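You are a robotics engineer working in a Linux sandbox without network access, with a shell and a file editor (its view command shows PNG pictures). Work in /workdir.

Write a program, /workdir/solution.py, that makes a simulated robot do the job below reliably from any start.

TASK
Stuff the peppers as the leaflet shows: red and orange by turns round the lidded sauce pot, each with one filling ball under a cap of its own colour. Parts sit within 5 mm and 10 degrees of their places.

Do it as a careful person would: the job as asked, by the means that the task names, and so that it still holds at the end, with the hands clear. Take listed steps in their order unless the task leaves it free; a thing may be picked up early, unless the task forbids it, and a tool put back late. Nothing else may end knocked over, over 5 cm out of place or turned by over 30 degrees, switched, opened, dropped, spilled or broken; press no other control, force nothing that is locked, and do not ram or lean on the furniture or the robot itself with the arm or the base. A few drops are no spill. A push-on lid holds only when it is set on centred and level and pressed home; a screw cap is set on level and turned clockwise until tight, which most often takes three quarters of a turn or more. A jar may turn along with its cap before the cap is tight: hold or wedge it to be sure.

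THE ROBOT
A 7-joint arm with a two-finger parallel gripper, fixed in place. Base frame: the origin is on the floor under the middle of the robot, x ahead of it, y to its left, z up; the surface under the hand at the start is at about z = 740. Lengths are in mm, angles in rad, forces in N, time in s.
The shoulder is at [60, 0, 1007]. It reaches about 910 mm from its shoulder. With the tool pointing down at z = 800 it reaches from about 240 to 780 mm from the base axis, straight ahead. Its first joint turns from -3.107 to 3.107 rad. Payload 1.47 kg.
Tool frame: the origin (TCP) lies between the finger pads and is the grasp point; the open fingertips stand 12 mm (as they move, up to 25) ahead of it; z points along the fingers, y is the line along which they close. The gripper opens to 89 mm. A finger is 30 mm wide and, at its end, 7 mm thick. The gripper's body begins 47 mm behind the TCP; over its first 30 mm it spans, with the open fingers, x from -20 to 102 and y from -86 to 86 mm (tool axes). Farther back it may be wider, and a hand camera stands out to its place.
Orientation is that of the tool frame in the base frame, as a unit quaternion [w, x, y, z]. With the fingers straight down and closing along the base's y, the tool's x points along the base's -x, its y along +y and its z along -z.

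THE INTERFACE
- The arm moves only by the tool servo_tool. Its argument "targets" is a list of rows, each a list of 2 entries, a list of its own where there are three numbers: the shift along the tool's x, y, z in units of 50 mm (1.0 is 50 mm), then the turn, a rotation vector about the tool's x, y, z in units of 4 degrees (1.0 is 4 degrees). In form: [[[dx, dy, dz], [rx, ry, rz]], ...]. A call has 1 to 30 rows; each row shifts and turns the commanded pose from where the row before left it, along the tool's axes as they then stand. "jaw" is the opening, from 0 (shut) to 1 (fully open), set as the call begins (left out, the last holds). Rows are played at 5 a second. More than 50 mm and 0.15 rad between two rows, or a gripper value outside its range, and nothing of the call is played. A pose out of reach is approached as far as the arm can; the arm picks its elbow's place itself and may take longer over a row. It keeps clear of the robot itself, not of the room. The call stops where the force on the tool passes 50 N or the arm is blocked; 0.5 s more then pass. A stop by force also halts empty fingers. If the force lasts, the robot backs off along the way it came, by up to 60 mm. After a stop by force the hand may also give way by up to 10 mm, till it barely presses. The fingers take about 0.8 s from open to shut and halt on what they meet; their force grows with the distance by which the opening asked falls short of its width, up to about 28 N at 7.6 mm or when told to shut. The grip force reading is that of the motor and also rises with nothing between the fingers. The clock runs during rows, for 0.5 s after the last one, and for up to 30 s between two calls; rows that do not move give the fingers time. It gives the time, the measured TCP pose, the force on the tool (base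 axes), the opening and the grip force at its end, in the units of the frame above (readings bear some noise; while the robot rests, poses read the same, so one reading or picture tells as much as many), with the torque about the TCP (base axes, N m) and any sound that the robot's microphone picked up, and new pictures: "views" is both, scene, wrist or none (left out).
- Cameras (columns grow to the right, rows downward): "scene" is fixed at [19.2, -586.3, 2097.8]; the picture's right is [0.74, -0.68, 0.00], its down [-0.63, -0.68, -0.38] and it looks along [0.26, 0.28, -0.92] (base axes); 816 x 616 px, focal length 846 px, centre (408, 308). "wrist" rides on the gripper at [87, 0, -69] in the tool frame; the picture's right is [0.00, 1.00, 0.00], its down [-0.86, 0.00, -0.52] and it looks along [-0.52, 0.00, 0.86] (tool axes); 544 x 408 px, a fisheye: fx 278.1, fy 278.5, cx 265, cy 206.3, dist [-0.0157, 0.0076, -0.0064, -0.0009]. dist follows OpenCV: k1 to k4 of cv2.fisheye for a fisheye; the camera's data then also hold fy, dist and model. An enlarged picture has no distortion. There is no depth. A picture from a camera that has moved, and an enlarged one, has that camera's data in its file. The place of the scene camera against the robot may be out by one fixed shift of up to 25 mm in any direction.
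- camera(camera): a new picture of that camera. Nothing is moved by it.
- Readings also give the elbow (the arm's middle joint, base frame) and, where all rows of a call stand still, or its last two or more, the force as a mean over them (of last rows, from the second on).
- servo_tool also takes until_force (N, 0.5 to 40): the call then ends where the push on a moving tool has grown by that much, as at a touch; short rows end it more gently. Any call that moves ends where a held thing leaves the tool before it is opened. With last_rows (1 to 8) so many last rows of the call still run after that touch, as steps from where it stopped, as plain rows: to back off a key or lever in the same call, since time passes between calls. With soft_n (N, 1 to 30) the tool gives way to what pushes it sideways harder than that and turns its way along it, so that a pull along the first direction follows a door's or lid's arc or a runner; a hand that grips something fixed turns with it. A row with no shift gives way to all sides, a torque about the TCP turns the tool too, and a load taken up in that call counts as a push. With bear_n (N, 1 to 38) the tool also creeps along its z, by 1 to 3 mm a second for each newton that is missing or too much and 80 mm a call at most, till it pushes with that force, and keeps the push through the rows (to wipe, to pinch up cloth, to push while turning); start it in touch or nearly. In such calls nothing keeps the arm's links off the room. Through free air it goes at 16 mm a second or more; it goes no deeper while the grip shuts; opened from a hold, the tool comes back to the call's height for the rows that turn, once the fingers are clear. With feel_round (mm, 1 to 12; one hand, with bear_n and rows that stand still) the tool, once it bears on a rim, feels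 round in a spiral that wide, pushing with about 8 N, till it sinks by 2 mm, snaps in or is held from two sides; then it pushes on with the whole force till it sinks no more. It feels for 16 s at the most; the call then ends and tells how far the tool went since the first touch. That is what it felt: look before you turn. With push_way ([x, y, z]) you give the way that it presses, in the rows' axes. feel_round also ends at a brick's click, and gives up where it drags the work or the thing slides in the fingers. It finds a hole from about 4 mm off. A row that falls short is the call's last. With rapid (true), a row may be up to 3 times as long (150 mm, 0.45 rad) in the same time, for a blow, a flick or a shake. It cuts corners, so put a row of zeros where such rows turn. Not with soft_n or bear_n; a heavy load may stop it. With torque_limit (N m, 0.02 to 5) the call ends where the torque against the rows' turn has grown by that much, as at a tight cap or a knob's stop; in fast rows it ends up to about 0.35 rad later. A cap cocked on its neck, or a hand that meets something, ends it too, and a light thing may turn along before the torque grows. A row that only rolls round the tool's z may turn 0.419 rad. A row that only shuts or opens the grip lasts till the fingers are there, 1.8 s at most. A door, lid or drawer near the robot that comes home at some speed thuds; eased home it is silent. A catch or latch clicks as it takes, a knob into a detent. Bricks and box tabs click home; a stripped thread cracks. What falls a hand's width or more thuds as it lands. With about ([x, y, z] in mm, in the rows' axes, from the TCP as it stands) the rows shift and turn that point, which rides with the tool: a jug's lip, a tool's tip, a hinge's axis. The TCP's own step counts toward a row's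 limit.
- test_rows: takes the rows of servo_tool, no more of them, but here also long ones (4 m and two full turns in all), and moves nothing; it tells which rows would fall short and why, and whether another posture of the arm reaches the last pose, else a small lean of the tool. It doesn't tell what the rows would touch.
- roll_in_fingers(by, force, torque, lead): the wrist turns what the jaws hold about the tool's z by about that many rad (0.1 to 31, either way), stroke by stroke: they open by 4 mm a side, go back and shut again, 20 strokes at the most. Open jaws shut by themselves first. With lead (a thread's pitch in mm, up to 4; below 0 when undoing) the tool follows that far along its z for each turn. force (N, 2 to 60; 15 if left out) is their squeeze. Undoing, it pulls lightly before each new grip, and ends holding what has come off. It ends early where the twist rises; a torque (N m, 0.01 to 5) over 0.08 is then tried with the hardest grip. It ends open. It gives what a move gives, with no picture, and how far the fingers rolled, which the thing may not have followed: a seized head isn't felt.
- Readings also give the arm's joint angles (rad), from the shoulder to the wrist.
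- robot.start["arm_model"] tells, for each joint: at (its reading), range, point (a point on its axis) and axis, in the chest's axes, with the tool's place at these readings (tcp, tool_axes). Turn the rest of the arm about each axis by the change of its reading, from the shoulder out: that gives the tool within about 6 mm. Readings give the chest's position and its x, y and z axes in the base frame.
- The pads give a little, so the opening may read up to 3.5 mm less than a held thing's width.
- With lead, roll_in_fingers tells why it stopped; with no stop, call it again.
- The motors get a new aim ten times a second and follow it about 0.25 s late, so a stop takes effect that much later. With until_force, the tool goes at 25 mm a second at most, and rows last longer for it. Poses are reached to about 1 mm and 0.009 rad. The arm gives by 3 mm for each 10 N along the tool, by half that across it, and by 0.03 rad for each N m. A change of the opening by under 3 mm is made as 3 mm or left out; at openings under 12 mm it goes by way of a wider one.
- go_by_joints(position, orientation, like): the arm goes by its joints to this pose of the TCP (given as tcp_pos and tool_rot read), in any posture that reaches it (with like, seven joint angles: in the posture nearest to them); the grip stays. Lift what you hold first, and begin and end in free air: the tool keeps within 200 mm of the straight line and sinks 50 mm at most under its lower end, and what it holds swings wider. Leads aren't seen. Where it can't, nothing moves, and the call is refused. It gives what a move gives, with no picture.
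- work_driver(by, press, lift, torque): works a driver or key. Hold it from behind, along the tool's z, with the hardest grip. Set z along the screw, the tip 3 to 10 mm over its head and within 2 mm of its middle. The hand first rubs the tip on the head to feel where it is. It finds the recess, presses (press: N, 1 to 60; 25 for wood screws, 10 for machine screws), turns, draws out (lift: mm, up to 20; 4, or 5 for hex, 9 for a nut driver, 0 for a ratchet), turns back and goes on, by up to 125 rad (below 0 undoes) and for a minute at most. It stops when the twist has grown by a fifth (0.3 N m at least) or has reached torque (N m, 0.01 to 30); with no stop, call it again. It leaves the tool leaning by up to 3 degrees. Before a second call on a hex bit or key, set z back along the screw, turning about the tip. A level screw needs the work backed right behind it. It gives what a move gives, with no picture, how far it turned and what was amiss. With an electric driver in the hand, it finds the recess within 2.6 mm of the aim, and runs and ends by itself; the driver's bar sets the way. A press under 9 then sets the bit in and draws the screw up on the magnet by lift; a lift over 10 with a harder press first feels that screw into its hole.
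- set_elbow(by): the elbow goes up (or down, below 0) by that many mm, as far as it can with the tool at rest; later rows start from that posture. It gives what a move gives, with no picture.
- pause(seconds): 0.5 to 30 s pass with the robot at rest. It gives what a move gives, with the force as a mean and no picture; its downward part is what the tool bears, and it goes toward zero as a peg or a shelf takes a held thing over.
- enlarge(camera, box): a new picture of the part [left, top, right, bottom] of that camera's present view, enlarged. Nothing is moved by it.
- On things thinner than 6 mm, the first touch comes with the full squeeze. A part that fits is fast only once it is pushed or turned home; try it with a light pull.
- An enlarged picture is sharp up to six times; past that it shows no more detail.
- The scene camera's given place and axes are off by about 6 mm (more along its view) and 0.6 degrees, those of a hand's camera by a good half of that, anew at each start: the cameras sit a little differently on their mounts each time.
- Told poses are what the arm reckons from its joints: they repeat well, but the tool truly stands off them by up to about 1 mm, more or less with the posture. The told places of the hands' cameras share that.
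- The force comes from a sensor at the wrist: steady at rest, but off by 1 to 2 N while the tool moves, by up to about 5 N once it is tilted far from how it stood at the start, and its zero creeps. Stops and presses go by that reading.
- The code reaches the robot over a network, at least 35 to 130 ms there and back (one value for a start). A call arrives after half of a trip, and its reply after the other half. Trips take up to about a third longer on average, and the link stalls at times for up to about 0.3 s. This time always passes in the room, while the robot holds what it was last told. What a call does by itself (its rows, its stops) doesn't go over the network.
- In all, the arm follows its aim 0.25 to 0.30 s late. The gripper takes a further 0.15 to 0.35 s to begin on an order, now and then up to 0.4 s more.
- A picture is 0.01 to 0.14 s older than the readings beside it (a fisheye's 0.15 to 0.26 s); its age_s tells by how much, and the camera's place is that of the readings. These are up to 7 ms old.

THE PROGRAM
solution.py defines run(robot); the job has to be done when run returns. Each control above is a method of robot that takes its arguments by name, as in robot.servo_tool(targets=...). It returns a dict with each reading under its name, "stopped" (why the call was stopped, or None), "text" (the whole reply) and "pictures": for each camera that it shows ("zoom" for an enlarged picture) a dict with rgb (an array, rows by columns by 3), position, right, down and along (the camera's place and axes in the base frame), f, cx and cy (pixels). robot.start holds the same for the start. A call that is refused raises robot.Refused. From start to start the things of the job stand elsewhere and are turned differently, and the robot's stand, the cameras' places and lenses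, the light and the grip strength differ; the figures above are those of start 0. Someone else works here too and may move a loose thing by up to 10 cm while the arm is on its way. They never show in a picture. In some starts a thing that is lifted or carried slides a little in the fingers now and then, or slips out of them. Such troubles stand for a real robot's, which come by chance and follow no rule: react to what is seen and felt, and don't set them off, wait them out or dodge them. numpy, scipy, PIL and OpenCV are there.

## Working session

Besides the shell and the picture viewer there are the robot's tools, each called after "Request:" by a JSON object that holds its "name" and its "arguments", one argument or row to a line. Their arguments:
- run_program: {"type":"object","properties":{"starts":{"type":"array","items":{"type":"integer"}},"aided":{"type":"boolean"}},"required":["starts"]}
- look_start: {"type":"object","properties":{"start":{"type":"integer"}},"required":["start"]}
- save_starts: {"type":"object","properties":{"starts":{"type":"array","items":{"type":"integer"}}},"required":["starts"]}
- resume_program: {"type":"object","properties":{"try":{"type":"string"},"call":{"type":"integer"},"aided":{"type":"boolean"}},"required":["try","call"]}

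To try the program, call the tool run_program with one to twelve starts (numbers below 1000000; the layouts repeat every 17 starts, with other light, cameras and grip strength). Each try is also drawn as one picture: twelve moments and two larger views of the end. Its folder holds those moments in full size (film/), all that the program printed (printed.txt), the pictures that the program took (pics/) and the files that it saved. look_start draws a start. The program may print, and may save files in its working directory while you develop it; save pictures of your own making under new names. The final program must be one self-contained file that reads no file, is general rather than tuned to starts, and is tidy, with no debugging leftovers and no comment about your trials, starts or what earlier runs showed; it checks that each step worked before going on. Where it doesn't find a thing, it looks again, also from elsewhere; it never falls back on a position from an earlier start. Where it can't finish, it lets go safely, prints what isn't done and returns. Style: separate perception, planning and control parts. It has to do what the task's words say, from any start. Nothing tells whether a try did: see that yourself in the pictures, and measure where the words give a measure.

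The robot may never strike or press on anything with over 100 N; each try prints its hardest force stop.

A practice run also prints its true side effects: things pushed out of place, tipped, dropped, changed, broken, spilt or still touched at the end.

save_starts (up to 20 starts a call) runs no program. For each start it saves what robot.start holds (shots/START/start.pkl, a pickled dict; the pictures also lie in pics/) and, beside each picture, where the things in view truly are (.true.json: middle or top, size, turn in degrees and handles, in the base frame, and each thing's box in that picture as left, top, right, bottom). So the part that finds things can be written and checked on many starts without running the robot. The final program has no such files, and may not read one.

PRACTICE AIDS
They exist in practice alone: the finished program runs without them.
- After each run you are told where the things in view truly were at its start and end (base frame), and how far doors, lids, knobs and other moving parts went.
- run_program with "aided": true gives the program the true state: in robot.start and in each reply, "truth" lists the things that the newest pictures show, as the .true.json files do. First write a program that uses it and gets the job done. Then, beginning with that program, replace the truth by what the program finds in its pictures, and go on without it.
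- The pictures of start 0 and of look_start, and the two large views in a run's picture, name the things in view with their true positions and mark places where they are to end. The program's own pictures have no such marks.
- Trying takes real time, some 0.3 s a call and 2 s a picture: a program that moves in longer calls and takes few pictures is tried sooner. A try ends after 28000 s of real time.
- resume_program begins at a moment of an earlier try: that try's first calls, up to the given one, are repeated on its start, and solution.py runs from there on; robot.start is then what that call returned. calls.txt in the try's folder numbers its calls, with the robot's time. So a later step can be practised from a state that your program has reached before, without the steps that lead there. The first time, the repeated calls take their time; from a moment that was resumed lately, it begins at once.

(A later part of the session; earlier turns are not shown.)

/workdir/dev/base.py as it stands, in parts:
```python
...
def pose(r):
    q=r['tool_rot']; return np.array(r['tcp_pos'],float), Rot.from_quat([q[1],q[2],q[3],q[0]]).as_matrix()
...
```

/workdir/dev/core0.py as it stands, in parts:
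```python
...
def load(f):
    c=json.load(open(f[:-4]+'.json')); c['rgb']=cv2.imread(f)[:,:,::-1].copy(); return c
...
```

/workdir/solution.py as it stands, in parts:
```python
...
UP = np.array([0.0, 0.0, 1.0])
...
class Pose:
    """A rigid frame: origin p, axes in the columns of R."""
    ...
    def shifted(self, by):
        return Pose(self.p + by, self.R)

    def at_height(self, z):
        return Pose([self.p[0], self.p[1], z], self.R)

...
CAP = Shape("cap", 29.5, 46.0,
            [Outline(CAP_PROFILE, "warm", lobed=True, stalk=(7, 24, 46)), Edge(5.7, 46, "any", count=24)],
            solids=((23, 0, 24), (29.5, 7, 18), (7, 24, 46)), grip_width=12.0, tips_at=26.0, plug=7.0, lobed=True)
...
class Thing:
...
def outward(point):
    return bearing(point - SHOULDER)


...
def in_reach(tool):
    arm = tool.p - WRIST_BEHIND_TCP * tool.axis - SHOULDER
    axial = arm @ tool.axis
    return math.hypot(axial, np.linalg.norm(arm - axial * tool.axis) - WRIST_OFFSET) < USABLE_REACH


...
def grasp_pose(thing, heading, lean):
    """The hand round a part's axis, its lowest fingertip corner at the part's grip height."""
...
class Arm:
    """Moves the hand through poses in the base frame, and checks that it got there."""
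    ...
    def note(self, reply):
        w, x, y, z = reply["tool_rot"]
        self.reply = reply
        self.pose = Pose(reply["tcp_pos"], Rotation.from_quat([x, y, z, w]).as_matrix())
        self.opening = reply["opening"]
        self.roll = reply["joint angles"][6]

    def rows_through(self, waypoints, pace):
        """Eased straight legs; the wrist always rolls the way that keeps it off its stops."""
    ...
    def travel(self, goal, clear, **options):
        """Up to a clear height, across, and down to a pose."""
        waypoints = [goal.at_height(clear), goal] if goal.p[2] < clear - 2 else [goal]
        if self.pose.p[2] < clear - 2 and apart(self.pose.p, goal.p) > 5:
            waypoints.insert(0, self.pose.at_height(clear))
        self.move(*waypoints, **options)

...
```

```bash
cd /workdir && cat src/g_job.py; cat dev/dbg.py; cat mk.sh dev/step.sh dev/ed.py dev/lib.py
```

```text
# ======================================================================================
# The job
# ======================================================================================

TRIES = 5                        # for one step
MOVED_AT_MOST = 125.0            # a loose thing is looked for so far round its last place
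CLEAR_Z = TABLE_Z + CLEAR_HEIGHT
FLOORS = (TABLE_Z + TRAY_FLOOR, TABLE_Z)
SURVEY_SPOTS = [(-400, 0), (-250, 0), (250, 0), (400, 0)]        # in the roaster's frame
SEARCH_SPOTS = [(x, y) for x in (-460, -320, -180, 180, 320, 460) for y in (-70, 70)]
CALIBRATION_VIEWS = [(-80, 230, 20), (-40, 280, 0), (0, 190, 30), (40, 300, 10), (85, 210, 20)]


class Cook:
    def __init__(self, robot):
        self.arm = Arm(robot)
        self.gains = colour_gains(self.arm.picture()["rgb"])
        self.mount = np.zeros(6)
        self.table = None
        self.grip = None

    # ---- looking ----

    def look(self):
        return View(self.arm.picture(), self.arm.pose, self.arm.opening, self.gains, self.mount)

    def go(self, goal, **options):
        """Travel with the fingers, and whatever they hold, above everything on the table."""
        below = fingertip(0) + 5
        if self.grip is None:
            return self.arm.travel(goal, CLEAR_Z + below, **options)
        below = max(below, -(goal.R @ self.grip.pose.p)[2] + 5)
        return self.arm.travel(goal, CLEAR_Z + below, pace=CARRY_PACE, **options)

    def look_from(self, pose, opening=None):
        self.go(pose, look=True, within=10, opening=opening)
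        return self.look()

    def find_and_measure_roaster(self):
        """Find the roaster, and use its holes to calibrate the hand camera."""
        self.arm.move(self.arm.pose.at_height(max(self.arm.pose.p[2], TABLE_Z + 360)), within=10)
        for direction in (0.25, 0.7, -0.3, 0.25):
            spot = SHOULDER * [1, 1, 0] + 470 * compass(direction) + UP * TABLE_Z
            self.arm.unwind(lookout(spot, 470))
            self.gains = colour_gains(self.arm.picture()["rgb"])
            view = self.look()
            roaster = find_roaster(view, spot, 400, TABLE_Z)
            if roaster is None:
                continue
            roaster = fit_shape(view, EMPTY_ROASTER, roaster, STANDING).pose
            top = roaster.place(UP * PLATE_TOP)
            views = [self.look_from(lookout(top, distance, outward(top) + math.radians(side), math.radians(slant)))
                     for side, distance, slant in CALIBRATION_VIEWS]
            mount, roaster, support = calibrate(views, roaster)
            if support > 0.5:
                self.mount = mount
                self.table = Table(nearest_turn(roaster, outward(roaster.p) - QUARTER, 2 * math.pi / SLOTS))
                return
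        raise Setback("the roaster wasn't found")

    def survey(self, spots, distance, shapes):
        """List the loose parts of these shapes: those that two views put in the same place."""
        table, sightings = self.table, []
        for x, y in spots:
            spot = table.roaster.place([x, y, 0])
            view = self.look_from(lookout(spot, distance, slant=0.1), FULL_OPENING)
            for shape in shapes:
                sightings += [(view, thing) for thing in find_upright(view, shape, spot, 280, FLOORS[0])
                              if apart(thing.pose.p, table.roaster.p) > ROASTER_RADIUS]
        table.loose = [t for t in table.loose if t.shape not in shapes] + agreed_on(sightings)

    def prepare(self):
        self.find_and_measure_roaster()
        self.survey(SURVEY_SPOTS, 330, list(DETECTORS))
        table = self.table
        table.roaster = nearest_turn(table.roaster, readers_right(table.roaster, table.loose), 2 * math.pi / SLOTS)

    # ---- picking up ----

    def plan_grasp(self, part, step):
        seat = self.table.seat(step)
        grasp = best_grasp(part, seat, self.table.around(part.middle, part),
                           self.table.around(seat.p, part, self.table.placed.get(base_of(step))))
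        if grasp is None:
            raise Setback("it is out of reach")
        return grasp

    def find_part(self, step):
        """Choose a part for the step, and see from straight above that it is there."""
        table = self.table
        for search in (None, (SURVEY_SPOTS, 330), (SEARCH_SPOTS, 260)):
            if search:
                self.survey(*search, [step.shape])
            for _ in range(2 * SLOTS):
                fitting = [t for t in table.loose if t.kind == (step.shape, step.colour)]
                if not fitting:
                    break
                part = min(fitting, key=lambda t: apart(t.pose.p, table.roaster.p))
                before = part.pose.p
                above = lookout(before, 265, heading_of(self.plan_grasp(part, step)))
                view = self.look_from(above, step.shape.grip_width + APPROACH_GAP)
                if not follow_parts(view, part, table.loose, table.placed.values(), MOVED_AT_MOST, FLOORS[0]):
                    table.loose.remove(part)
                elif apart(part.pose.p, before) < 25:
                    return part
        raise Setback("no such part was found")

    def pick_up(self, part, step):
        arm, shape = self.arm, step.shape
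        rise = UP * (shape.height - shape.tips_at + 20)
        grasp = self.plan_grasp(part, step)
        self.go(grasp.shifted(rise), look=True, opening=shape.grip_width + APPROACH_GAP)
        view = self.look().behind(self.table.around(part.middle, part))
        fit = fit_on_floor(view, part, FLOORS if part in self.table.loose else [part.pose.p[2]])
        if not found(fit, shape) or apart(fit.pose.p, part.pose.p) > 8:
            raise Setback("it isn't where it was a moment ago")
        grasp = grasp.shifted(fit.pose.p - part.pose.p)
        part.pose = fit.pose
        if apart(arm.pose.p, grasp.p) > 2:
            arm.move(grasp.shifted(rise), within=2)
        if arm.feel(grasp) and arm.pose.p[2] > grasp.p[2] + 3:
            raise Setback("the fingers met something on the way down")
        arm.set_jaws(shape.grip_width - SQUEEZE, look=True)
        if not -4.5 < arm.opening - shape.grip_width < 4:
            raise Setback("the fingers didn't close on it")
        grip = Grip(self.look().behind(self.table.around(part.middle, part)), part)
        if not grip.seen:
            raise Setback("it isn't seen between the fingers")
        self.grip = grip
        self.table.take(part)

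    # ---- setting down ----

    def check_grip(self):
        """See that the part is still held, and how; returns the view, with that part as a screen."""
        view, part = self.look(), self.grip.part
        if self.arm.opening < part.shape.grip_width - SQUEEZE + 1.5:
            raise Lost("it is no longer in the fingers")
        if part.shape is not BALL:
            self.grip.check(view)
        part.pose = view.tool @ self.grip.pose
        return view.behind([part])

    def check_seat(self, view, step):
        """Refit what the part goes into or onto; tell whether that is where it was."""
        table = self.table
        base = table.placed.get(base_of(step))
        if base is None:
            fit = fit_shape(view.behind(table.around(table.roaster.p)), table.empty_holes(), table.roaster, SHIFTED)
            if fit.support > 0.5:
                table.move_roaster(fit.pose)
            return fit.support > 0.5
        inside = table.placed.get(Step(BALL, "", step.slot))
        fit = fit_shape(view.behind(table.around(base.middle, base, inside)), base.shape, base.pose, SHIFTED)
        if found(fit, base.shape):
            base.pose = fit.pose
        return found(fit, base.shape)

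    def plan_placing(self, step):
        seat = self.table.seat(step)
        goal, cost = best_placing(step.shape, seat, self.grip.pose,
                                  self.table.around(seat.p, self.table.placed.get(base_of(step))))
        if cost == math.inf:
            raise Setback("its seat can't be reached in this grip")
        return goal

    def over(self, goal):
        """A pose above and behind a placing pose, from which the camera sees past the held part."""
        foot = goal.place(self.grip.pose.p)
        return goal.shifted(UP * (CLEAR_Z + 5 - foot[2]) - 35 * compass(heading_of(goal)))

    def set_down(self, step):
        arm, shape = self.arm, step.shape
        self.go(self.over(self.plan_placing(step)), look=True)
        if not self.check_seat(self.check_grip(), step):
            raise Setback("its seat isn't where it was")
        rise = UP * (entry_depth(shape) + 9)
        for _ in range(3):
            goal = self.plan_placing(step)
            self.go(goal.shifted(rise), look=True)
            self.check_seat(self.check_grip(), step)
            aim = self.grip.pose
            seat = self.table.seat(step)
            goal = min(place_options(shape, seat, aim), key=lambda pose: arm.off(pose)[1])
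            if apart(arm.pose.p, goal.p) > 1.0:
                arm.move(goal.shifted(rise), pace=10, within=1.5)
            touched = arm.feel(goal, beyond=10)
            height = arm.pose.p[2] - goal.p[2]
            if touched and height < {BALL: 12, PEPPER: 8, POT: 8}.get(shape, 4):
                break
            arm.move(arm.pose.at_height(goal.p[2] + rise[2]), pace=10)
        else:
            raise Setback("it doesn't go into its seat")
        part, self.grip = self.grip.part, None
        arm.set_jaws(shape.grip_width + RELEASE_GAP)
        part.pose = self.table.seat(step)
        self.table.placed[step] = part
        arm.move(arm.pose.shifted(UP * (shape.height - shape.tips_at + 10)))
        self.look_from(lookout(part.pose.at_height(TABLE_Z).p, 265, heading_of(goal)))

    def check_placed(self, step):
        view, table = self.look(), self.table
        part, seat, base = table.placed[step], table.seat(step), table.placed.get(base_of(step))
        if step.shape is BALL:
            part.pose = base.pose @ Pose(UP * PEPPER_BOTTOM)
            if not holds_ball(view, base.pose):
                del table.placed[step]
                raise Lost("it isn't in its pepper")
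            return
        inside = table.placed.get(Step(BALL, "", step.slot))
        fit = fit_any_yaw(view.behind(table.around(part.middle, part, base, inside)), step.shape, seat, STANDING)
        if not found(fit, step.shape):
            del table.placed[step]
            raise Lost("it isn't on its seat")
        part.pose = fit.pose
        twist = wrap(fit.pose.yaw - table.roaster.yaw, QUARTER) if step.shape.lobed else 0.0
        if apart(fit.pose.p, seat.p) > 4 or abs(twist) > math.radians(6.5):
            raise Setback("it doesn't sit true")

    def do(self, step):
        for _ in range(TRIES):
            try:
                if self.grip is None:
                    self.pick_up(self.table.placed.get(step) or self.find_part(step), step)
                self.set_down(step)
                self.check_placed(step)
                return
            except Lost as trouble:
                print(f"{step}: {trouble}")
                below = self.arm.pose.at_height(FLOORS[0]).p
                self.table.loose.append(Thing(step.shape, step.colour, Pose(below)))
                self.grip = None
                self.look()
            except Setback as trouble:
                print(f"{step}: {trouble}; trying again")
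                if self.grip is None:
                    self.arm.set_jaws(max(self.arm.opening, step.shape.grip_width + APPROACH_GAP))
        raise Setback("it failed too often")


def run(robot):
    cook, todo = Cook(robot), leaflet_steps()
    try:
        cook.prepare()
        while todo:
            cook.do(todo[0])
            todo.pop(0)
        cook.look_from(lookout(cook.table.roaster.p, 330))
        print("Done: the pot is lidded and the six peppers are stuffed and capped.")
    except Setback as trouble:
        print(f"Stopped: {trouble}. Not done: {'; '.join(map(str, todo))}.")


# ---- development wrapper (not part of the final program) ----
import pickle as _pickle, time as _time, traceback as _tb, sys as _sys
np.set_printoptions(linewidth=200,suppress=True,precision=1)
_VIEWS=[]; _STEP=['']; _LOG=open('log.txt','w'); _TRUTH=[None]; _DEPTH=[0]; _CALL=[0]
def _log(*a): print(*a,file=_LOG,flush=True)
def _callers(n=2,k=5):
    names=[]; f=_sys._getframe(n)
    while f and len(names)<k:
        if f.f_code.co_name[0] not in '_<': names.append(f.f_code.co_name)
        f=f.f_back
    return names
_vinit=View.__init__
def _vi(self,picture,tool,opening,gains,mount=np.zeros(6),*a,**k):
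    _vinit(self,picture,tool,opening,gains,mount,*a,**k)
    self.no=len(_VIEWS); by=_callers()
    _VIEWS.append(dict(pic={kk:vv for kk,vv in picture.items() if kk!='rgb'},sig=int(picture['rgb'][::7,::7].astype(np.int64).sum()),p=tool.p,R=tool.R,opening=opening,gains=gains,mount=np.array(mount),by=by,step=_STEP[0],fits=[],truth=_TRUTH[0]))
    _log('  view',self.no,by[1:4])
View.__init__=_vi
def _near_truth(shape,pose):
    key={'pepper':'hollow','cap':'cap','filling ball':'ball','roaster':'roaster','sauce pot':'pot','lid':'lid'}[shape.name]
    T=[t for t in (_TRUTH[0] or []) if key in t['name'] and (key!='pot' or 'lid' not in t['name']) and 'centre' in t]
    if not T: return ''
    m=pose.place(UP*shape.height/2); t=min(T,key=lambda t:np.linalg.norm(m-t['centre']))
    if np.linalg.norm(m-t['centre'])>40: return ''
    return f"| err {m-t['centre']} yaw {np.degrees(wrap(pose.yaw-np.radians(t['yaw']),QUARTER)):.0f} tilt {t.get('tilt')}"
def _fitlog(fn):
    def w(view,shape,*a,**k):
        _DEPTH[0]+=1
        try: f=fn(view,shape,*a,**k)
        finally: _DEPTH[0]-=1
        if _DEPTH[0]==0:
            by=_callers(k=1)[0]
            if by in('find_upright',) and not found(f,shape): return f
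            _VIEWS[view.no]['fits'].append((shape.name,f.pose.p,f.pose.R,f.support,by,[(t.shape.name,t.pose.p,t.pose.R) for t in view.screens]))
            if by!='find_upright':
                rel=view.tool.inverse()@f.pose
                _log(f'    {by}/{fn.__name__} {shape.name} {f.pose.p} yaw {np.degrees(f.pose.yaw):.0f} tilt {np.degrees(f.pose.tilt):.1f} sup {f.support:.2f}/{f.shown} tool {rel.p}',_near_truth(shape,f.pose))
        return f
    return w
fit_shape=_fitlog(fit_shape); fit_any_yaw=_fitlog(fit_any_yaw); fit_held=_fitlog(fit_held)
_note=Arm.note
def _n(self,reply):
    _note(self,reply)
    if reply.get('truth'): _TRUTH[0]=reply['truth'] if isinstance(reply['truth'],list) else reply['truth'].get('things')
    _log(f"  t={reply['clock']:.0f} {'/'.join(_callers(k=3)[::-1])} {self.pose.p} tilt {180-np.degrees(self.pose.tilt):.0f} j7 {self.roll:.1f} open {self.opening} g {reply['grasp_force']} F {reply['wrist_force']}",(reply.get('stopped') or '')[:70],[l for l in reply.get('text','').split('\n') if 'sound' in l or 'heard' in l] or '')
Arm.note=_n
_do=Cook.do
def _d(self,step,*a,**k):
    _STEP[0]=str(step); _log('STEP',step); return _do(self,step,*a,**k)
Cook.do=_d
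_sv=Cook.survey
def _s(self,*a,**k):
    r=_sv(self,*a,**k); _log('SURVEY mount',self.mount[:3],np.degrees(self.mount[3:]).round(2).tolist(),'roaster',self.table.roaster.p,round(np.degrees(self.table.roaster.yaw),1))
    _log('   ',[(t.colour[:1]+t.shape.name[:3],t.pose.p[:2].round().astype(int).tolist()) for t in self.table.loose]); return r
Cook.survey=_s
_si=Setback.__init__
def _sb(self,*a): _si(self,*a); _log('!!',type(self).__name__,*a)
Setback.__init__=_sb
_run=run
def run(robot):
    t=_time.time()
    try: _run(robot)
    except Exception: _tb.print_exc(); _log(_tb.format_exc())
    finally:
        _pickle.dump(_VIEWS,open('views.pkl','wb')); print('real',round(_time.time()-t),'cpu',round(_time.process_time()),'views',len(_VIEWS))
#!/bin/sh
# ./mk.sh dev | final
cd /workdir
python - "$1" <<'P'
import sys,glob
parts=[open(f).read().strip('\n') for f in sorted(glob.glob('src/[a-y]_*.py'))]
s='\n\n\n'.join(parts)+'\n'
if sys.argv[1]=='dev': s+=open('dev/dbg.py').read()
open('solution.py','w').write(s)
compile(s,'solution.py','exec')
P
python -m pyflakes solution.py 2>/dev/null; wc -l solution.py
#!/bin/sh
# step.sh run 'step regex' [lines]
grep -A${3:-40} -m1 "STEP $2" /workdir/runs/$1/log.txt | awk 'NR>1 && /^STEP/{exit} {print}' | grep -v '^  view' | sed 's#travel/move/play#go#; s#/play##; s#/fit_shape##; s#  *# #g' | cut -c1-200
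def sub(f,a,b):
    f='/workdir/src/'+f; s=open(f).read(); assert s.count(a)==1,(f,a,s.count(a)); open(f,'w').write(s.replace(a,b))
def between(f,a,b,new):
    f='/workdir/src/'+f; s=open(f).read(); assert s.count(a)==1,(f,a,s.count(a)); i=s.index(a); j=s.index(b,i+1) if b else len(s); open(f,'w').write(s[:i]+new+s[j:])
import glob, json, pickle, sys, time
src=''.join(open(f).read() for f in sorted(glob.glob('/workdir/src/[a-y]_*.py')))
exec(compile(src,'/workdir/dev/_all.py','exec')); open('/workdir/dev/_all.py','w').write(src)
np.set_printoptions(linewidth=200,suppress=True,precision=2)
def loadpic(f):
    c=json.load(open(f[:-4]+'.json')); c['rgb']=cv2.imread(f)[:,:,::-1].copy(); return c
def toolpose(r):
    q=r['tool_rot']; return Pose(r['tcp_pos'],Rotation.from_quat([q[1],q[2],q[3],q[0]]).as_matrix())
def overlay(view,items,sc=2,im=None):
    if im is None: im=cv2.resize(np.clip(view.rgb,0,255).astype(np.uint8)[:,:,::-1],None,fx=sc,fy=sc,interpolation=cv2.INTER_CUBIC)
    for shape,pose in items:
        s=pixels_per_mm(view,pose.p)
        for c in contours(view,shape,pose):
            off,ok=nearby_edges(view,c,max(2,s))
            for p,o,k in zip(c.pixels,off,ok):
                cv2.circle(im,(int((p[0]+.5)*sc),int((p[1]+.5)*sc)),1,(0,255,0) if k and abs(o)<max(1,.7*s) else (255,0,255),-1)
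    return im
def sheet(L,n,out='/workdir/pics/a.png'):
    h=max(x.shape[0] for x in L); w=max(x.shape[1] for x in L)
    L=[cv2.copyMakeBorder(x,0,h-x.shape[0],0,w-x.shape[1],cv2.BORDER_CONSTANT) for x in L]
    while len(L)%n: L.append(np.zeros_like(L[0]))
    cv2.imwrite(out,np.vstack([np.hstack(L[i:i+n]) for i in range(0,len(L),n)]))
def loadrun(d):
    V=pickle.load(open(d+'/views.pkl','rb')); pics={}
    for f in sorted(glob.glob(d+'/pics/*_wrist.png')):
        p=loadpic(f); pics[int(p['rgb'][::7,::7].astype(np.int64).sum())]=(f,p['rgb'])
    for v in V:
        v['file'],rgb=pics.get(v['sig'],(None,None)); v['pic']=dict(v['pic'],rgb=rgb)
    return V
def mkview(v,mount=None):
    return View(v['pic'],Pose(v['p'],v['R']),v['opening'],v['gains'],v['mount'] if mount is None else mount)
def probe(v,sh,c,span=130,floor=744,least=0.25):
    scorer,h,ls,lsup=DETECTORS[sh]; top=TopView(v,c,span+35,floor+h); S=scorer(top); items=[]
    for pk in top.peaks(S,least,1.4*sh.radius):
        sc=S[np.unravel_index(np.linalg.norm(top.points-pk,axis=-1).argmin(),S.shape)]
        f=fit_any_yaw(v,sh,Pose(pk-UP*h),STANDING); items.append((sh,f.pose)); print('  ',sh.name,f.pose.p.round(),f'{sc:.2f}/{f.support:.2f}/{f.shown}')
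    return items
def crop(v,items,pt,mm=60,size=420):
    c=v.project(pt); r=max(20,mm*pixels_per_mm(v,pt)); sc=size/2/r
    im=overlay(v,items,sc); im=cv2.copyMakeBorder(im,size,size,size,size,cv2.BORDER_CONSTANT)
    x,y=np.clip(((c+.5)*sc).astype(int)+size//2,0,[im.shape[1]-size,im.shape[0]-size]); return im[y:y+size,x:x+size]
SH={s.name:s for s in (POT,LID,PEPPER,BALL,CAP)}
def showfit(V,k,j=0,mm=55,size=480):
    v=mkview(V[k]); n,p,R,sup,by,scr=V[k]['fits'][j]; v=v.behind([Thing(SH[a],'',Pose(b,c)) for a,b,c in scr])
    sh=SH.get(n,EMPTY_ROASTER); im=crop(v,[(sh,Pose(p,R))],Pose(p,R).place(UP*sh.height/2),mm if n in SH else 140,size).copy()
    cv2.putText(im,f'{k}.{j} {by} {sup:.2f}',(3,14),0,0.5,(0,255,255),1); return im
def fitsby(V,name,by): return [(k,j) for k,v in enumerate(V) for j,f in enumerate(v['fits']) if f[0]==name and f[4]==by]
```

```bash
cd /workdir && dev/step.sh 014_start9 'red cap in place 5' 120; grep -A1 SURVEY runs/014_start9/log.txt | cut -c1-700
```

```text
STEP red cap in place 5
 t=601 go [382.2 407.8 977.9] tilt 14 j7 0.6 open 88.3 g 0.1 F [0.8, -0.1, 0.7] 
 t=604 go [387.6 263.2 979.6] tilt 15 j7 0.7 open 88.3 g 0.0 F [0.5, 0.3, 0.2] 
 t=608 go [ 417.8 -199.5 982.2] tilt 14 j7 0.9 open 88.3 g 0.1 F [0.7, 0.3, 0.3] 
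 t=611 go [ 430.7 -342.7 978.4] tilt 14 j7 0.8 open 88.3 g 0.1 F [0.7, 0.5, 0.8] 
SURVEY mount [-3.3 2.4 -3.9] [-0.0, 0.31, -0.36] roaster [430.2 34.3 740. ] -86.3
 [('ocap', [494, 258])]
 t=617 go [309. 453.6 909.4] tilt 14 j7 0.7 open 88.3 g 0.1 F [0.5, -0.1, 0.4] 
 t=620 go [445.1 466.6 909.1] tilt 14 j7 0.6 open 88.3 g 0.1 F [0.5, 0.4, 0.2] 
 t=622 go [313.5 318.3 910.8] tilt 14 j7 0.8 open 88.3 g 0.2 F [0.6, 0.4, 0.5] 
 t=625 go [449. 332.3 909.1] tilt 14 j7 0.7 open 88.3 g 0.2 F [0.7, 0.3, 0.2] 
 t=628 go [317.2 185.4 908.1] tilt 15 j7 0.8 open 88.3 g 0.1 F [0.2, 0.2, 0.4] 
 t=631 go [452.2 200.1 910.3] tilt 14 j7 0.8 open 88.3 g 0.0 F [-0.1, -0.1, 0.4] 
 t=635 go [ 336.2 -132.8 910.1] tilt 14 j7 0.9 open 88.3 g 0.1 F [0.8, 0.1, 0.8] 
 t=638 go [ 473.8 -128.7 910. ] tilt 15 j7 0.9 open 88.3 g 0.2 F [0.7, 0.2, 0.4] 
 t=641 go [ 350.8 -263.1 909.4] tilt 14 j7 0.9 open 88.3 g 0.1 F [1.0, -0.2, 0.8] 
 t=643 go [ 487.3 -259.2 910. ] tilt 14 j7 0.8 open 88.3 g 0.0 F [0.5, 0.3, 0.3] 
 t=646 go [ 365. -397.4 908.6] tilt 15 j7 0.8 open 88.3 g 0.0 F [0.9, 0.5, 0.5] 
 t=648 go [ 500.4 -392.5 908.8] tilt 14 j7 0.7 open 88.3 g 0.1 F [0.5, 0.2, 0.2] 
SURVEY mount [-3.3 2.4 -3.9] [-0.0, 0.31, -0.36] roaster [430.2 34.3 740. ] -86.3
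 [('ocap', [494, 257]), ('rcap', [563, 427])]
 t=654 go [515.2 396.1 914.8] tilt 20 j7 0.9 open 25.6 g 0.2 F [0.6, 0.5, 0.4] 
 t=656 go [551.1 418.6 906.9] tilt 5 j7 0.7 open 25.6 g 0.0 F [0.5, 0.5, -0.1] 
!! Setback the arm didn't get where it was sent (it fell short)
 t=657 do/set_jaws [551.3 418.2 907. ] tilt 6 j7 0.7 open 25.6 g 0.0 F [0.6, 0.5, 0.1] 
 t=659 go [515.5 396.6 913.9] tilt 20 j7 0.9 open 25.6 g 0.0 F [0.7, 0.1, 0.3] 
 t=660 go [551.7 418.4 906.6] tilt 5 j7 0.7 open 25.6 g 0.0 F [0.5, 0.3, 0.5] 
!! Setback the arm didn't get where it was sent (it fell short)
 t=662 do/set_jaws [551.7 418.2 906.8] tilt 5 j7 0.7 open 25.6 g 0.0 F [0.5, 0.3, 0.6] 
 t=664 go [516.5 395.4 914. ] tilt 20 j7 0.9 open 25.6 g 0.0 F [0.8, 0.3, 0.2] 
 t=665 go [550.4 418.7 907.4] tilt 5 j7 0.7 open 25.6 g 0.0 F [0.9, 0.3, 0.3] 
!! Setback the arm didn't get where it was sent (it fell short)
 t=667 do/set_jaws [550.6 418.4 907.2] tilt 5 j7 0.7 open 25.6 g 0.0 F [1.0, 0.0, 0.0] 
 t=668 go [515.5 396.7 914. ] tilt 20 j7 0.9 open 25.6 g 0.1 F [0.9, 0.4, 0.5] 
 t=670 go [551.8 418.6 906.1] tilt 5 j7 0.7 open 25.6 g 0.0 F [0.7, -0.1, 0.6] 
!! Setback the arm didn't get where it was sent (it fell short)
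 t=672 do/set_jaws [551.7 418.7 906. ] tilt 5 j7 0.7 open 25.6 g 0.1 F [0.5, 0.0, 0.6] 
 t=673 go [515.8 395.8 914.3] tilt 20 j7 0.9 open 25.6 g 0.0 F [0.4, 0.2, 0.5] 
 t=675 go [550.7 419.2 906.5] tilt 5 j7 0.7 open 25.6 g 0.1 F [0.4, 0.6, 0.5] 
!! Setback the arm didn't get where it was sent (it fell short)
 t=676 do/set_jaws [550.8 419. 906.6] tilt 5 j7 0.7 open 25.6 g 0.1 F [0.5, 0.5, 0.4] 
!! Setback it failed too often
SURVEY mount [-3.3  2.4 -3.9] [-0.0, 0.31, -0.36] roaster [431.9  33.3 740. ] -86.3
    [('fil', [456, -399]), ('opep', [409, 333]), ('fil', [434, -245]), ('rpep', [404, 416]), ('opep', [415, 252]), ('rcap', [489, 339]), ('ocap', [484, 422]), ('fil', [444, -322]), ('sau', [556, -250]), ('lid', [571, -359]), ('fil', [382, -411]), ('rpep', [326, 410]), ('opep', [330, 327]), ('rpep', [336, 246]), ('fil', [360, -257]), ('fil', [370, -334]), ('ocap', [567, 345]), ('rcap', [574, 263])]
--
SURVEY mount [-3.3  2.4 -3.9] [-0.0, 0.31, -0.36] roaster [430.2  34.3 740. ] -86.3
    [('ocap', [494, 258])]
--
SURVEY mount [-3.3  2.4 -3.9] [-0.0, 0.31, -0.36] roaster [430.2  34.3 740. ] -86.3
    [('ocap', [494, 257]), ('rcap', [563, 427])]
```

```bash
cd /workdir && for s in 11 12 13 15 16 17 21; do echo == $s; grep -E -A1 'SURVEY' runs/014_start$s/log.txt | grep -v '^--' | cut -c1-600; grep -E '^STEP|SURVEY|!!' runs/014_start$s/log.txt | grep -B2 SURVEY | cut -c1-80; done
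```

```text
== 11
SURVEY mount [-0.3  5.2 -2.3] [-0.1, -0.14, -0.07] roaster [490.7 -15.5 740. ] -86.4
    [('ocap', [490, 255]), ('ocap', [470, 417]), ('sau', [561, -290]), ('fil', [492, -455]), ('rcap', [549, 426]), ('rcap', [569, 263]), ('lid', [598, -394]), ('rcap', [480, 336]), ('fil', [466, -382]), ('opep', [410, 246]), ('ocap', [558, 346]), ('rpep', [391, 408]), ('fil', [440, -308]), ('opep', [401, 327]), ('fil', [422, -480]), ('fil', [396, -407]), ('rpep', [331, 237]), ('fil', [370, -333]), ('opep', [321, 318])]
SURVEY mount [-0.3  5.2 -2.3] [-0.1, -0.14, -0.07] roaster [490.7 -15.1 740. ] -86.3
    [('ocap', [489, 255]), ('ocap', [470, 417]), ('fil', [492, -455]), ('rcap', [549, 427]), ('rcap', [568, 264]), ('rcap', [480, 336]), ('fil', [466, -381]), ('ocap', [558, 346]), ('fil', [441, -309]), ('fil', [422, -480]), ('fil', [396, -406]), ('fil', [370, -333]), ('opep', [321, 318])]
SURVEY mount [-0.3  5.2 -2.3] [-0.1, -0.14, -0.07] roaster [490.7 -15.1 740. ] -86.3
    [('ocap', [489, 255]), ('ocap', [470, 417]), ('fil', [492, -455]), ('rcap', [549, 427]), ('rcap', [568, 264]), ('rcap', [480, 336]), ('fil', [466, -381]), ('ocap', [558, 346]), ('fil', [441, -309]), ('fil', [422, -480]), ('fil', [396, -406]), ('fil', [370, -333]), ('opep', [321, 317]), ('rpep', [312, 399])]
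SURVEY mount [-0.3  5.2 -2.3] [-0.1, -0.14, -0.07] roaster [490.7 -15.5 740. ] -
--
STEP orange pepper in place 4
STEP red pepper in place 5
SURVEY mount [-0.3  5.2 -2.3] [-0.1, -0.14, -0.07] roaster [490.7 -15.1 740. ] -
SURVEY mount [-0.3  5.2 -2.3] [-0.1, -0.14, -0.07] roaster [490.7 -15.1 740. ] -
== 12
SURVEY mount [ 0.8  0.9 -0.4] [-0.32, -0.12, 0.11] roaster [464.3 -67.  740. ] -89.0
    [('fil', [478, -495]), ('ocap', [485, 322]), ('ocap', [496, 158]), ('rcap', [491, 240]), ('fil', [448, -342]), ('sau', [570, -342]), ('fil', [463, -419]), ('rcap', [565, 327]), ('opep', [416, 154]), ('rpep', [406, 317]), ('rcap', [575, 163]), ('opep', [411, 235]), ('fil', [404, -509]), ('ocap', [569, 245]), ('fil', [390, -432]), ('fil', [375, -355]), ('rpep', [336, 149]), ('rpep', [326, 312]), ('opep', [332, 230])]
SURVEY mount [ 0.8  0.9 -0.4] [-0.32, -0.12, 0.11] roaster [464.6 -67.  740. ] -89.0
    [('fil', [477, -494]), ('ocap', [485, 322]), ('ocap', [496, 158]), ('rcap', [491, 240]), ('fil', [448, -341]), ('fil', [463, -418]), ('rcap', [565, 327]), ('opep', [416, 154]), ('rpep', [406, 317]), ('rcap', [575, 163]), ('opep', [411, 235]), ('fil', [404, -509]), ('ocap', [569, 245]), ('fil', [390, -432]), ('fil', [375, -355]), ('rpep', [336, 149]), ('rpep', [326, 312]), ('opep', [332, 230]), ('lid', [591, -450])]
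SURVEY mount [ 0.8  0.9 -0.4] [-0.32, -0.12, 0.11] roaster [464.3 -67.  740. ] -
STEP sauce pot in the middle
STEP lid in the middle
SURVEY mount [ 0.8  0.9 -0.4] [-0.32, -0.12, 0.11] roaster [464.6 -67.  740. ] -
== 13
SURVEY mount [-1.3 -1.6 -1.4] [0.05, -0.31, 0.51] roaster [438.1 -73.7 740. ] -88.8
    [('fil', [462, -471]), ('fil', [482, -317]), ('ocap', [483, 322]), ('ocap', [493, 158]), ('fil', [470, -394]), ('rcap', [489, 239]), ('rpep', [404, 318]), ('opep', [414, 154]), ('opep', [410, 235]), ('fil', [408, -306]), ('fil', [397, -383]), ('fil', [388, -460]), ('rcap', [563, 326]), ('rcap', [572, 162]), ('ocap', [568, 243]), ('sau', [596, -357]), ('rpep', [335, 150]), ('rpep', [325, 314]), ('opep', [330, 231])]
SURVEY mount [-1.3 -1.6 -1.4] [0.05, -0.31, 0.51] roaster [438.5 -73.5 740. ] -88.8
    [('fil', [461, -469]), ('fil', [483, -316]), ('ocap', [483, 322]), ('ocap', [493, 158]), ('fil', [472, -392]), ('rcap', [489, 239]), ('rpep', [404, 318]), ('opep', [414, 154]), ('opep', [410, 235]), ('fil', [408, -306]), ('fil', [397, -383]), ('fil', [388, -460]), ('rcap', [563, 326]), ('rcap', [572, 162]), ('ocap', [568, 243]), ('rpep', [335, 150]), ('rpep', [325, 314]), ('opep', [330, 231])]
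SURVEY mount [-1.3 -1.6 -1.4] [0.05, -0.31, 0.51] roaster [438.5 -73.5 740. ] -88.8
    [('fil', [461, -469]), ('fil', [483, -316]), ('ocap', [483, 322]), ('ocap', [493, 158]), ('fil', [472, -392]), ('rcap', [489, 239]), ('rpep', [404, 318]), ('opep', [414, 154]), ('opep', [410, 235]), ('fil', [408, -306]), ('fil', [397, -383]), ('fil', [388, -460]), ('rcap', [563, 326]), ('rcap', [572, 162]), ('ocap', [568, 243]), ('rpep', [335, 150]), ('rpep', [325, 314]), ('opep', [330, 231]), ('lid', [582, -465])]
SURVEY mount [-1.3 -1.6 -1.4] [0.05, -0.31, 0.51] roaster [438.1 -73.7 740. ] -8
STEP sauce pot in the middle
STEP lid in the middle
SURVEY mount [-1.3 -1.6 -1.4] [0.05, -0.31, 0.51] roaster [438.5 -73.5 740. ] -8
SURVEY mount [-1.3 -1.6 -1.4] [0.05, -0.31, 0.51] roaster [438.5 -73.5 740. ] -8
== 15
SURVEY mount [ 3.4 -1.1  3.5] [-0.0, -0.05, -0.05] roaster [407.4 -68.  740. ] -90.1
    [('rcap', [439, 215]), ('fil', [394, -486]), ('ocap', [437, 298]), ('fil', [371, -331]), ('ocap', [441, 134]), ('sau', [493, -337]), ('fil', [382, -409]), ('opep', [360, 214]), ('ocap', [518, 217]), ('rpep', [358, 296]), ('opep', [362, 132]), ('rcap', [517, 299]), ('lid', [509, -446]), ('rcap', [520, 135]), ('fil', [320, -497]), ('fil', [297, -342]), ('fil', [309, -420]), ('opep', [280, 212]), ('rpep', [278, 294])]
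SURVEY mount [ 3.4 -1.1  3.5] [-0.0, -0.05, -0.05] roaster [407.4 -67.3 740. ] -90.1
    [('rcap', [439, 216]), ('fil', [394, -485]), ('ocap', [437, 297]), ('fil', [372, -332]), ('ocap', [440, 134]), ('fil', [383, -408]), ('ocap', [518, 217]), ('rcap', [517, 299]), ('rcap', [521, 136]), ('fil', [320, -497]), ('fil', [297, -342]), ('fil', [309, -420]), ('opep', [280, 213]), ('rpep', [282, 131])]
SURVEY mount [ 3.4 -1.1  3.5] [-0.0, -0.05, -0.05] roaster [407.4 -68.  740. ] -
--
STEP orange pepper in place 4
STEP red pepper in place 5
SURVEY mount [ 3.4 -1.1  3.5] [-0.0, -0.05, -0.05] roaster [407.4 -67.3 740. ] -
== 16
SURVEY mount [-0.2 -1.5  1.7] [0.07, 0.44, 0.22] roaster [488.7 247.6 740. ] -44.1
    [('ocap', [225, 527]), ('ocap', [348, 419]), ('rcap', [288, 473]), ('fil', [760, -46]), ('sau', [726, 130]), ('fil', [635, 48]), ('rcap', [279, 586]), ('fil', [697, 1]), ('rcap', [402, 478]), ('ocap', [341, 533]), ('lid', [815, 64]), ('opep', [235, 414]), ('rpep', [173, 468]), ('fil', [715, -106]), ('fil', [590, -11]), ('fil', [652, -58]), ('rpep', [242, 299]), ('opep', [181, 354]), ('rpep', [120, 408])]
SURVEY mount [-0.2 -1.5  1.7] [0.07, 0.44, 0.22] roaster [488.  247.1 740. ] -44.1
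    [('ocap', [226, 527]), ('ocap', [348, 418]), ('rcap', [287, 473]), ('fil', [761, -45]), ('fil', [635, 49]), ('rcap', [279, 586]), ('fil', [697, 2]), ('rcap', [402, 478]), ('ocap', [340, 532]), ('fil', [715, -106]), ('fil', [590, -11]), ('fil', [652, -58])]
SURVEY mount [-0.2 -1.5  1.7] [0.07, 0.44, 0.22] roaster [488.  247.1 740. ] -44.1
    [('ocap', [226, 527]), ('ocap', [348, 418]), ('rcap', [287, 473]), ('fil', [761, -45]), ('fil', [635, 49]), ('rcap', [279, 586]), ('fil', [697, 2]), ('rcap', [402, 478]), ('ocap', [340, 532]), ('fil', [715, -106]), ('fil', [590, -11]), ('fil', [652, -58]), ('opep', [296, 359])]
SURVEY mount [-0.2 -1.5  1.7] [0.07, 0.44, 0.22] roaster [488.7 247.6 740. ] -44
--
STEP red pepper in place 5
STEP orange pepper in place 6
SURVEY mount [-0.2 -1.5  1.7] [0.07, 0.44, 0.22] roaster [488.  247.1 740. ] -44
SURVEY mount [-0.2 -1.5  1.7] [0.07, 0.44, 0.22] roaster [488.  247.1 740. ] -44
== 17
SURVEY mount [-1.9  1.   5.9] [-0.43, 0.5, -0.39] roaster [ 440.1 -168.7  740. ] -90.2
    [('ocap', [437, 221]), ('ocap', [447, 57]), ('sau', [510, -418]), ('rcap', [516, 226]), ('rcap', [441, 139]), ('rcap', [526, 62]), ('fil', [400, -560]), ('ocap', [520, 144]), ('fil', [395, -482]), ('fil', [389, -404]), ('lid', [518, -529]), ('opep', [367, 52]), ('rpep', [357, 216]), ('opep', [362, 134]), ('fil', [325, -566]), ('fil', [320, -488]), ('fil', [314, -410]), ('rpep', [287, 47]), ('opep', [282, 129])]
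SURVEY mount [-1.9  1.   5.9] [-0.43, 0.5, -0.39] roaster [ 440.6 -168.3  740. ] -90.2
    [('ocap', [435, 221]), ('ocap', [445, 58]), ('rcap', [515, 226]), ('rcap', [441, 140]), ('rcap', [525, 62]), ('fil', [400, -561]), ('ocap', [520, 145]), ('fil', [395, -483]), ('fil', [389, -404]), ('fil', [325, -566]), ('fil', [320, -488]), ('fil', [314, -410]), ('opep', [282, 129])]
SURVEY mount [-1.9  1.   5.9] [-0.43, 0.5, -0.39] roaster [ 440.6 -168.3  740. ] -90.2
    [('ocap', [435, 221]), ('ocap', [445, 58]), ('rcap', [515, 226]), ('rcap', [441, 140]), ('rcap', [525, 62]), ('fil', [400, -561]), ('ocap', [520, 145]), ('fil', [395, -483]), ('fil', [389, -404]), ('fil', [325, -566]), ('fil', [320, -488]), ('fil', [314, -410]), ('opep', [282, 129]), ('rpep', [277, 211])]
SURVEY mount [-1.9  1.   5.9] [-0.43, 0.5, -0.39] roaster [ 440.1 -168.7  740. ]
--
STEP orange pepper in place 4
STEP red pepper in place 5
SURVEY mount [-1.9  1.   5.9] [-0.43, 0.5, -0.39] roaster [ 440.6 -168.3  740. ]
SURVEY mount [-1.9  1.   5.9] [-0.43, 0.5, -0.39] roaster [ 440.6 -168.3  740. ]
== 21
SURVEY mount [ 5.1 -0.7  8.9] [-0.04, -0.05, 0.82] roaster [411.  307.4 740. ] -42.5
    [('ocap', [150, 607]), ('fil', [719, 18]), ('fil', [593, 111]), ('rcap', [212, 553]), ('opep', [220, 440]), ('rpep', [97, 548]), ('sau', [684, 192]), ('fil', [655, 63]), ('opep', [159, 494]), ('rcap', [203, 666]), ('rcap', [326, 558]), ('fil', [673, -42]), ('ocap', [265, 612]), ('fil', [548, 52]), ('fil', [611, 6]), ('rpep', [166, 381]), ('rpep', [44, 489]), ('opep', [105, 435])]
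SURVEY mount [ 5.1 -0.7  8.9] [-0.04, -0.05, 0.82] roaster [411.2 307.5 740. ] -42.5
    [('ocap', [150, 607]), ('fil', [719, 18]), ('fil', [593, 112]), ('rcap', [212, 553]), ('opep', [220, 440]), ('rpep', [97, 548]), ('fil', [655, 66]), ('opep', [159, 494]), ('rcap', [203, 666]), ('rcap', [326, 558]), ('fil', [673, -42]), ('ocap', [265, 612]), ('fil', [548, 52]), ('fil', [611, 6]), ('rpep', [166, 381]), ('rpep', [44, 489]), ('opep', [105, 435]), ('lid', [772, 126])]
SURVEY mount [ 5.1 -0.7  8.9] [-0.04, -0.05, 0.82] roaster [412.  306.8 740. ] -42.5
    [('ocap', [273, 499])]
SURVEY mount [ 5.1 -0.7  8.9] [-0.04, -0.05, 0.82] roaster [411.  307.4 740. ] -
STEP sauce pot in the middle
STEP lid in the middle
SURVEY mount [ 5.1 -0.7  8.9] [-0.04, -0.05, 0.82] roaster [411.2 307.5 740. ] -
--
!! Setback it doesn't sit true
STEP orange cap in place 6
SURVEY mount [ 5.1 -0.7  8.9] [-0.04, -0.05, 0.82] roaster [412.  306.8 740. ] -
```

```bash
cd /workdir && ls runs/014_start9 && tail -5 runs/014_start9/calls.txt | cut -c1-600; python - <<'P'
import pickle
s=pickle.load(open('shots/9/start.pkl','rb'))
print(s['arm_model'])
P
for s in 9 10 11 12; do grep -o 'j7 [-0-9.]*' runs/014_start$s/log.txt | awk '{printf "%s ", $2} NR%400==0{print ""}' | cut -c1-100; echo; done; grep -E 'STEP|tilt (19|20|21) ' runs/014_start9/log.txt | cut -c1-110 | head -80
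```

```text
calls.txt
film
film.png
log.txt
pics
printed.txt
solution.py
views.pkl
242 670.1 s servo_tool
243 671.6 s servo_tool
244 673.2 s servo_tool
245 675.0 s servo_tool
246 676.4 s servo_tool
{'at': [1.50744, -0.78243, -1.01665, 2.24397, -0.65345, 1.41965, -2.37469], 'range': [[-3.05433, 3.05433], [-2.02458, 2.05949], [-3.05433, 3.05433], [-0.05236, 3.15905], [-3.05433, 3.05433], [-1.65806, 3.10669], [-3.05433, 3.05433]], 'point': [[60.0, 0.0, 0.0], [60.0, 0.0, 0.0], [46.9, -206.1, 207.8], [92.7, -189.4, 227.3], [375.3, 18.9, 236.1], [375.3, 18.9, 236.1], [429.8, 71.6, 138.9]], 'axis': [[0.0, 0.0, 1.0], [-0.998, 0.0633, 0.0], [-0.0446, -0.7036, 0.7092], [-0.487, 0.6352, 0.5995], [0.7098, 0.6878, -0.1522], [-0.6961, 0.7179, -0.0017], [-0.0001, -0.0024, -1.0]], 'slides': [False, False, False, False, False, False, False], 'tcp': [429.8, 71.2, -10.9], 'tool_axes': [[-1.0, -0.003, 0.0001], [-0.003, 1.0, -0.0024], [-0.0001, -0.0024, -1.0]]}
-2.4 -2.4 0.0 1.4 1.0 0.0 -0.7 -1.4 -0.0 -0.0 0.2 0.0 0.0 -0.2 -0.2 0.0 -0.1 -0.2 -0.2 -0.2 0.2 0.1 

-2.2 -2.2 -0.0 1.5 1.0 0.1 -0.9 -1.4 0.2 -0.0 0.0 0.0 0.0 0.1 0.1 0.1 0.0 0.1 0.1 0.2 0.2 0.1 -0.0 0

-2.2 -2.2 -0.0 1.4 1.1 -0.0 -0.8 -1.5 0.0 -0.1 0.0 -0.1 -0.0 -0.1 -0.1 -0.1 -0.1 -0.1 -0.1 -0.1 -0.1

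2.7 2.7 -0.0 1.4 1.1 0.0 -0.8 -1.5 -0.0 -0.0 0.1 -0.1 -0.1 -0.1 -0.1 -0.1 0.2 0.1 0.1 0.1 0.1 0.3 -0

  t=5 prepare/find_and_measure_roaster/unwind [ 460.4  102.1 1114.9] tilt 20 j7 0.0 open 88.8 g 0.0 F [0.0, 0.
  t=14 travel/move/play [389.3  63.5 961.4] tilt 20 j7 1.0 open 88.8 g 0.1 F [0.2, 0.2, 0.4]  
STEP sauce pot in the middle
  t=53 travel/move/play [ 505.1 -223.9  913.7] tilt 20 j7 0.0 open 70.1 g 0.1 F [0.6, -0.3, 0.2]  
  t=61 travel/move/play [ 505.2 -224.8  913.7] tilt 20 j7 0.0 open 70.1 g 0.1 F [0.1, -0.5, 0.3]  
  t=63 travel/move/play [ 555.  -234.2  913.7] tilt 20 j7 -0.1 open 70.1 g 0.2 F [0.1, -0.2, 0.5]  
  t=88 travel/move/play [375.8  32.9 909.8] tilt 20 j7 0.2 open 67.2 g 0.0 F [-0.1, -0.3, 0.1]  
STEP lid in the middle
  t=92 travel/move/play [ 524.7 -327.5  913.3] tilt 20 j7 -0.1 open 32.3 g 0.0 F [0.6, -0.4, 0.5]  
  t=115 travel/move/play [374.9  27.9 910.5] tilt 20 j7 0.1 open 28.5 g 0.1 F [0.0, -0.3, 0.0]  
STEP red pepper in place 1
  t=118 travel/move/play [292.8 207.3 914.6] tilt 20 j7 -0.0 open 70.7 g 0.0 F [0.0, -0.3, -0.1]  
  t=144 travel/move/play [389.5 -16.8 910. ] tilt 20 j7 0.9 open 67.5 g 0.0 F [-0.1, -0.7, 0.5]  
STEP orange pepper in place 2
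  t=150 travel/move/play [419.8 197.1 912.9] tilt 19 j7 -1.3 open 70.7 g 0.0 F [-0.2, -0.4, 0.7]  
  t=177 travel/move/play [447.6   3.4 909.4] tilt 20 j7 0.7 open 68.0 g 0.1 F [0.2, -0.4, 0.5]  
STEP red pepper in place 3
  t=181 travel/move/play [368.4 371.8 913.9] tilt 20 j7 0.1 open 70.7 g 0.0 F [0.4, -0.2, 0.4]  
  t=209 travel/move/play [486.4  23.3 909.8] tilt 20 j7 -1.4 open 68.5 g 0.1 F [0.2, 0.1, 0.9]  
STEP orange pepper in place 4
  t=212 travel/move/play [373.5 290.2 914.5] tilt 20 j7 -0.2 open 71.2 g 0.0 F [0.2, -0.5, 0.0]  
  t=243 travel/move/play [378.   87.5 909.4] tilt 20 j7 0.1 open 68.5 g 0.0 F [-0.1, 0.0, 0.6]  
STEP red pepper in place 5
  t=246 travel/move/play [322.2 353.2 914.7] tilt 20 j7 -0.7 open 71.2 g 0.2 F [-0.2, 0.0, 0.5]  
  t=272 travel/move/play [302.4  66.5 909.6] tilt 20 j7 0.8 open 68.0 g 0.0 F [0.2, 0.1, 0.7]  
STEP orange pepper in place 6
  t=276 travel/move/play [314.  275.8 914.5] tilt 20 j7 -0.0 open 70.7 g 0.1 F [-0.1, -0.2, 0.2]  
  t=302 travel/move/play [311.8  13.8 909.2] tilt 20 j7 1.3 open 68.0 g 0.2 F [0.2, -0.5, 0.4]  
STEP filling ball in place 1
  t=305 travel/move/play [ 385.8 -215.1  912.8] tilt 20 j7 0.9 open 56.0 g 0.0 F [0.0, 0.1, 0.3]  
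  t=328 travel/move/play [378.4 -36.  909.8] tilt 20 j7 0.9 open 53.1 g 0.0 F [0.5, -0.3, 0.5]  
STEP filling ball in place 2
  t=330 travel/move/play [ 316.3 -219.   914.7] tilt 20 j7 0.9 open 56.0 g 0.1 F [0.1, 0.3, 0.4]  
  t=354 travel/move/play [449.4   3.8 910. ] tilt 20 j7 1.0 open 53.1 g 0.1 F [0.6, -0.2, 0.8]  
STEP filling ball in place 3
  t=356 travel/move/play [ 402.3 -284.8  915.2] tilt 20 j7 0.9 open 56.0 g 0.1 F [0.5, 0.0, 0.8]  
  t=380 travel/move/play [446.1  62.  909.8] tilt 20 j7 0.7 open 53.1 g 0.1 F [0.4, 0.3, 0.4]  
STEP filling ball in place 4
  t=384 travel/move/play [ 333.2 -293.1  912.9] tilt 20 j7 0.9 open 56.0 g 0.2 F [0.2, 0.2, 0.5]  
  t=408 travel/move/play [376.1  91.7 910. ] tilt 20 j7 0.6 open 53.1 g 0.1 F [0.3, 0.0, 0.6]  
STEP filling ball in place 5
  t=412 travel/move/play [ 415.3 -358.7  914.1] tilt 20 j7 0.8 open 56.0 g 0.0 F [0.3, 0.2, 0.8]  
  t=438 travel/move/play [303.   56.2 910.3] tilt 20 j7 0.7 open 53.1 g 0.0 F [0.1, 0.3, 0.6]  
STEP filling ball in place 6
  t=441 travel/move/play [ 345.6 -365.9  912.8] tilt 20 j7 0.9 open 56.0 g 0.0 F [0.4, 0.4, 0.5]  
  t=465 travel/move/play [306.1  -4.2 909.6] tilt 20 j7 0.9 open 53.1 g 0.1 F [0.5, 0.1, 0.3]  
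STEP red cap in place 1
  t=468 travel/move/play [522.6 238.1 913.8] tilt 20 j7 0.8 open 25.9 g 0.2 F [0.2, 0.1, 0.2]  
  t=493 travel/move/play [377.  -47.6 910. ] tilt 20 j7 0.7 open 22.7 g 0.0 F [0.6, 0.4, 0.3]  
  t=494 do/set_jaws/play [377.1 -47.6 910. ] tilt 20 j7 0.7 open 25.9 g 0.0 F [0.7, 0.4, 0.2]  
  t=515 travel/move/play [378.8 -36.8 910.6] tilt 20 j7 1.0 open 22.7 g 0.0 F [0.4, 0.8, 0.4]  
STEP orange cap in place 2
  t=518 travel/move/play [511.6 347.7 912.8] tilt 20 j7 1.4 open 25.9 g 0.0 F [0.4, 0.3, 0.3]  
  t=543 travel/move/play [447.2  -8.5 910.6] tilt 20 j7 0.7 open 22.7 g 0.1 F [0.6, 0.0, 0.1]  
STEP red cap in place 3
  t=547 travel/move/play [435.4 323.2 913.1] tilt 20 j7 1.1 open 25.9 g 0.1 F [0.4, 0.2, 0.2]  
  t=570 travel/move/play [445.8  62.5 909.7] tilt 20 j7 0.6 open 22.7 g 0.0 F [0.5, 0.0, 0.1]  
STEP orange cap in place 4
  t=573 travel/move/play [459.2 368.5 915.4] tilt 20 j7 0.1 open 25.9 g 0.2 F [0.1, 0.4, 0.5]  
  t=598 travel/move/play [372.1 118.1 910.5] tilt 20 j7 1.3 open 23.2 g 0.1 F [0.4, -0.3, 0.4]  
STEP red cap in place 5
  t=654 travel/move/play [515.2 396.1 914.8] tilt 20 j7 0.9 open 25.6 g 0.2 F [0.6, 0.5, 0.4]  
  t=659 travel/move/play [515.5 396.6 913.9] tilt 20 j7 0.9 open 25.6 g 0.0 F [0.7, 0.1, 0.3]  
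  t=664 travel/move/play [516.5 395.4 914. ] tilt 20 j7 0.9 open 25.6 g 0.0 F [0.8, 0.3, 0.2]  
  t=668 travel/move/play [515.5 396.7 914. ] tilt 20 j7 0.9 open 25.6 g 0.1 F [0.9, 0.4, 0.5]  
  t=673 travel/move/play [515.8 395.8 914.3] tilt 20 j7 0.9 open 25.6 g 0.0 F [0.4, 0.2, 0.5]  
```

```bash
cd /workdir && grep -n '65[0-9]\.' runs/014_start9/calls.txt; python - <<'P'
import glob
parts=[open(f).read().strip('\n') for f in sorted(glob.glob('/workdir/src/[a-f]_*.py'))]
s='\n\n\n'.join(parts)+'''

np.set_printoptions(linewidth=200,suppress=True,precision=2)
def run(robot):
    arm=Arm(robot)
    def say(t): print(t,arm.pose.p,'tilt',180-np.degrees(arm.pose.tilt),arm.reply['joint angles'],arm.reply['elbow'],'|',arm.reply.get('stopped'))
    say('start')
    cap=Thing(CAP,'red',Pose([563,427,744]))
    for lean in (0,4,8,12):
        g=grasp_pose(cap,outward(cap.pose.p),math.radians(lean))
        for z in (g.p[2],g.p[2]+40,907):
            gz=g.at_height(z)
            r=robot.test_rows(targets=arm.rows_through([gz.at_height(907),gz],40))
            print(lean,round(z),in_reach(gz),r['text'][:300])
    arm.note(robot.set_elbow(by=300)); say('elbow'); print(arm.reply['text'])
    for lean in (0,4,8,12):
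        g=grasp_pose(cap,outward(cap.pose.p),math.radians(lean))
        for z in (g.p[2],g.p[2]+40,907):
            gz=g.at_height(z)
            r=robot.test_rows(targets=arm.rows_through([gz.at_height(907),gz],40))
            print(lean,round(z),in_reach(gz),r['text'][:300])
    g=grasp_pose(cap,outward(cap.pose.p),math.radians(4))
    try: arm.travel(g.shifted(UP*40),907)
    except Setback as e: print(e)
    say('went'); print(arm.reply['text'])
'''
open('/workdir/solution.py','w').write(s)
P
```

```text
232:232 653.9 s servo_tool
233:233 655.6 s servo_tool
234:234 657.0 s servo_tool
235:235 658.6 s servo_tool
```

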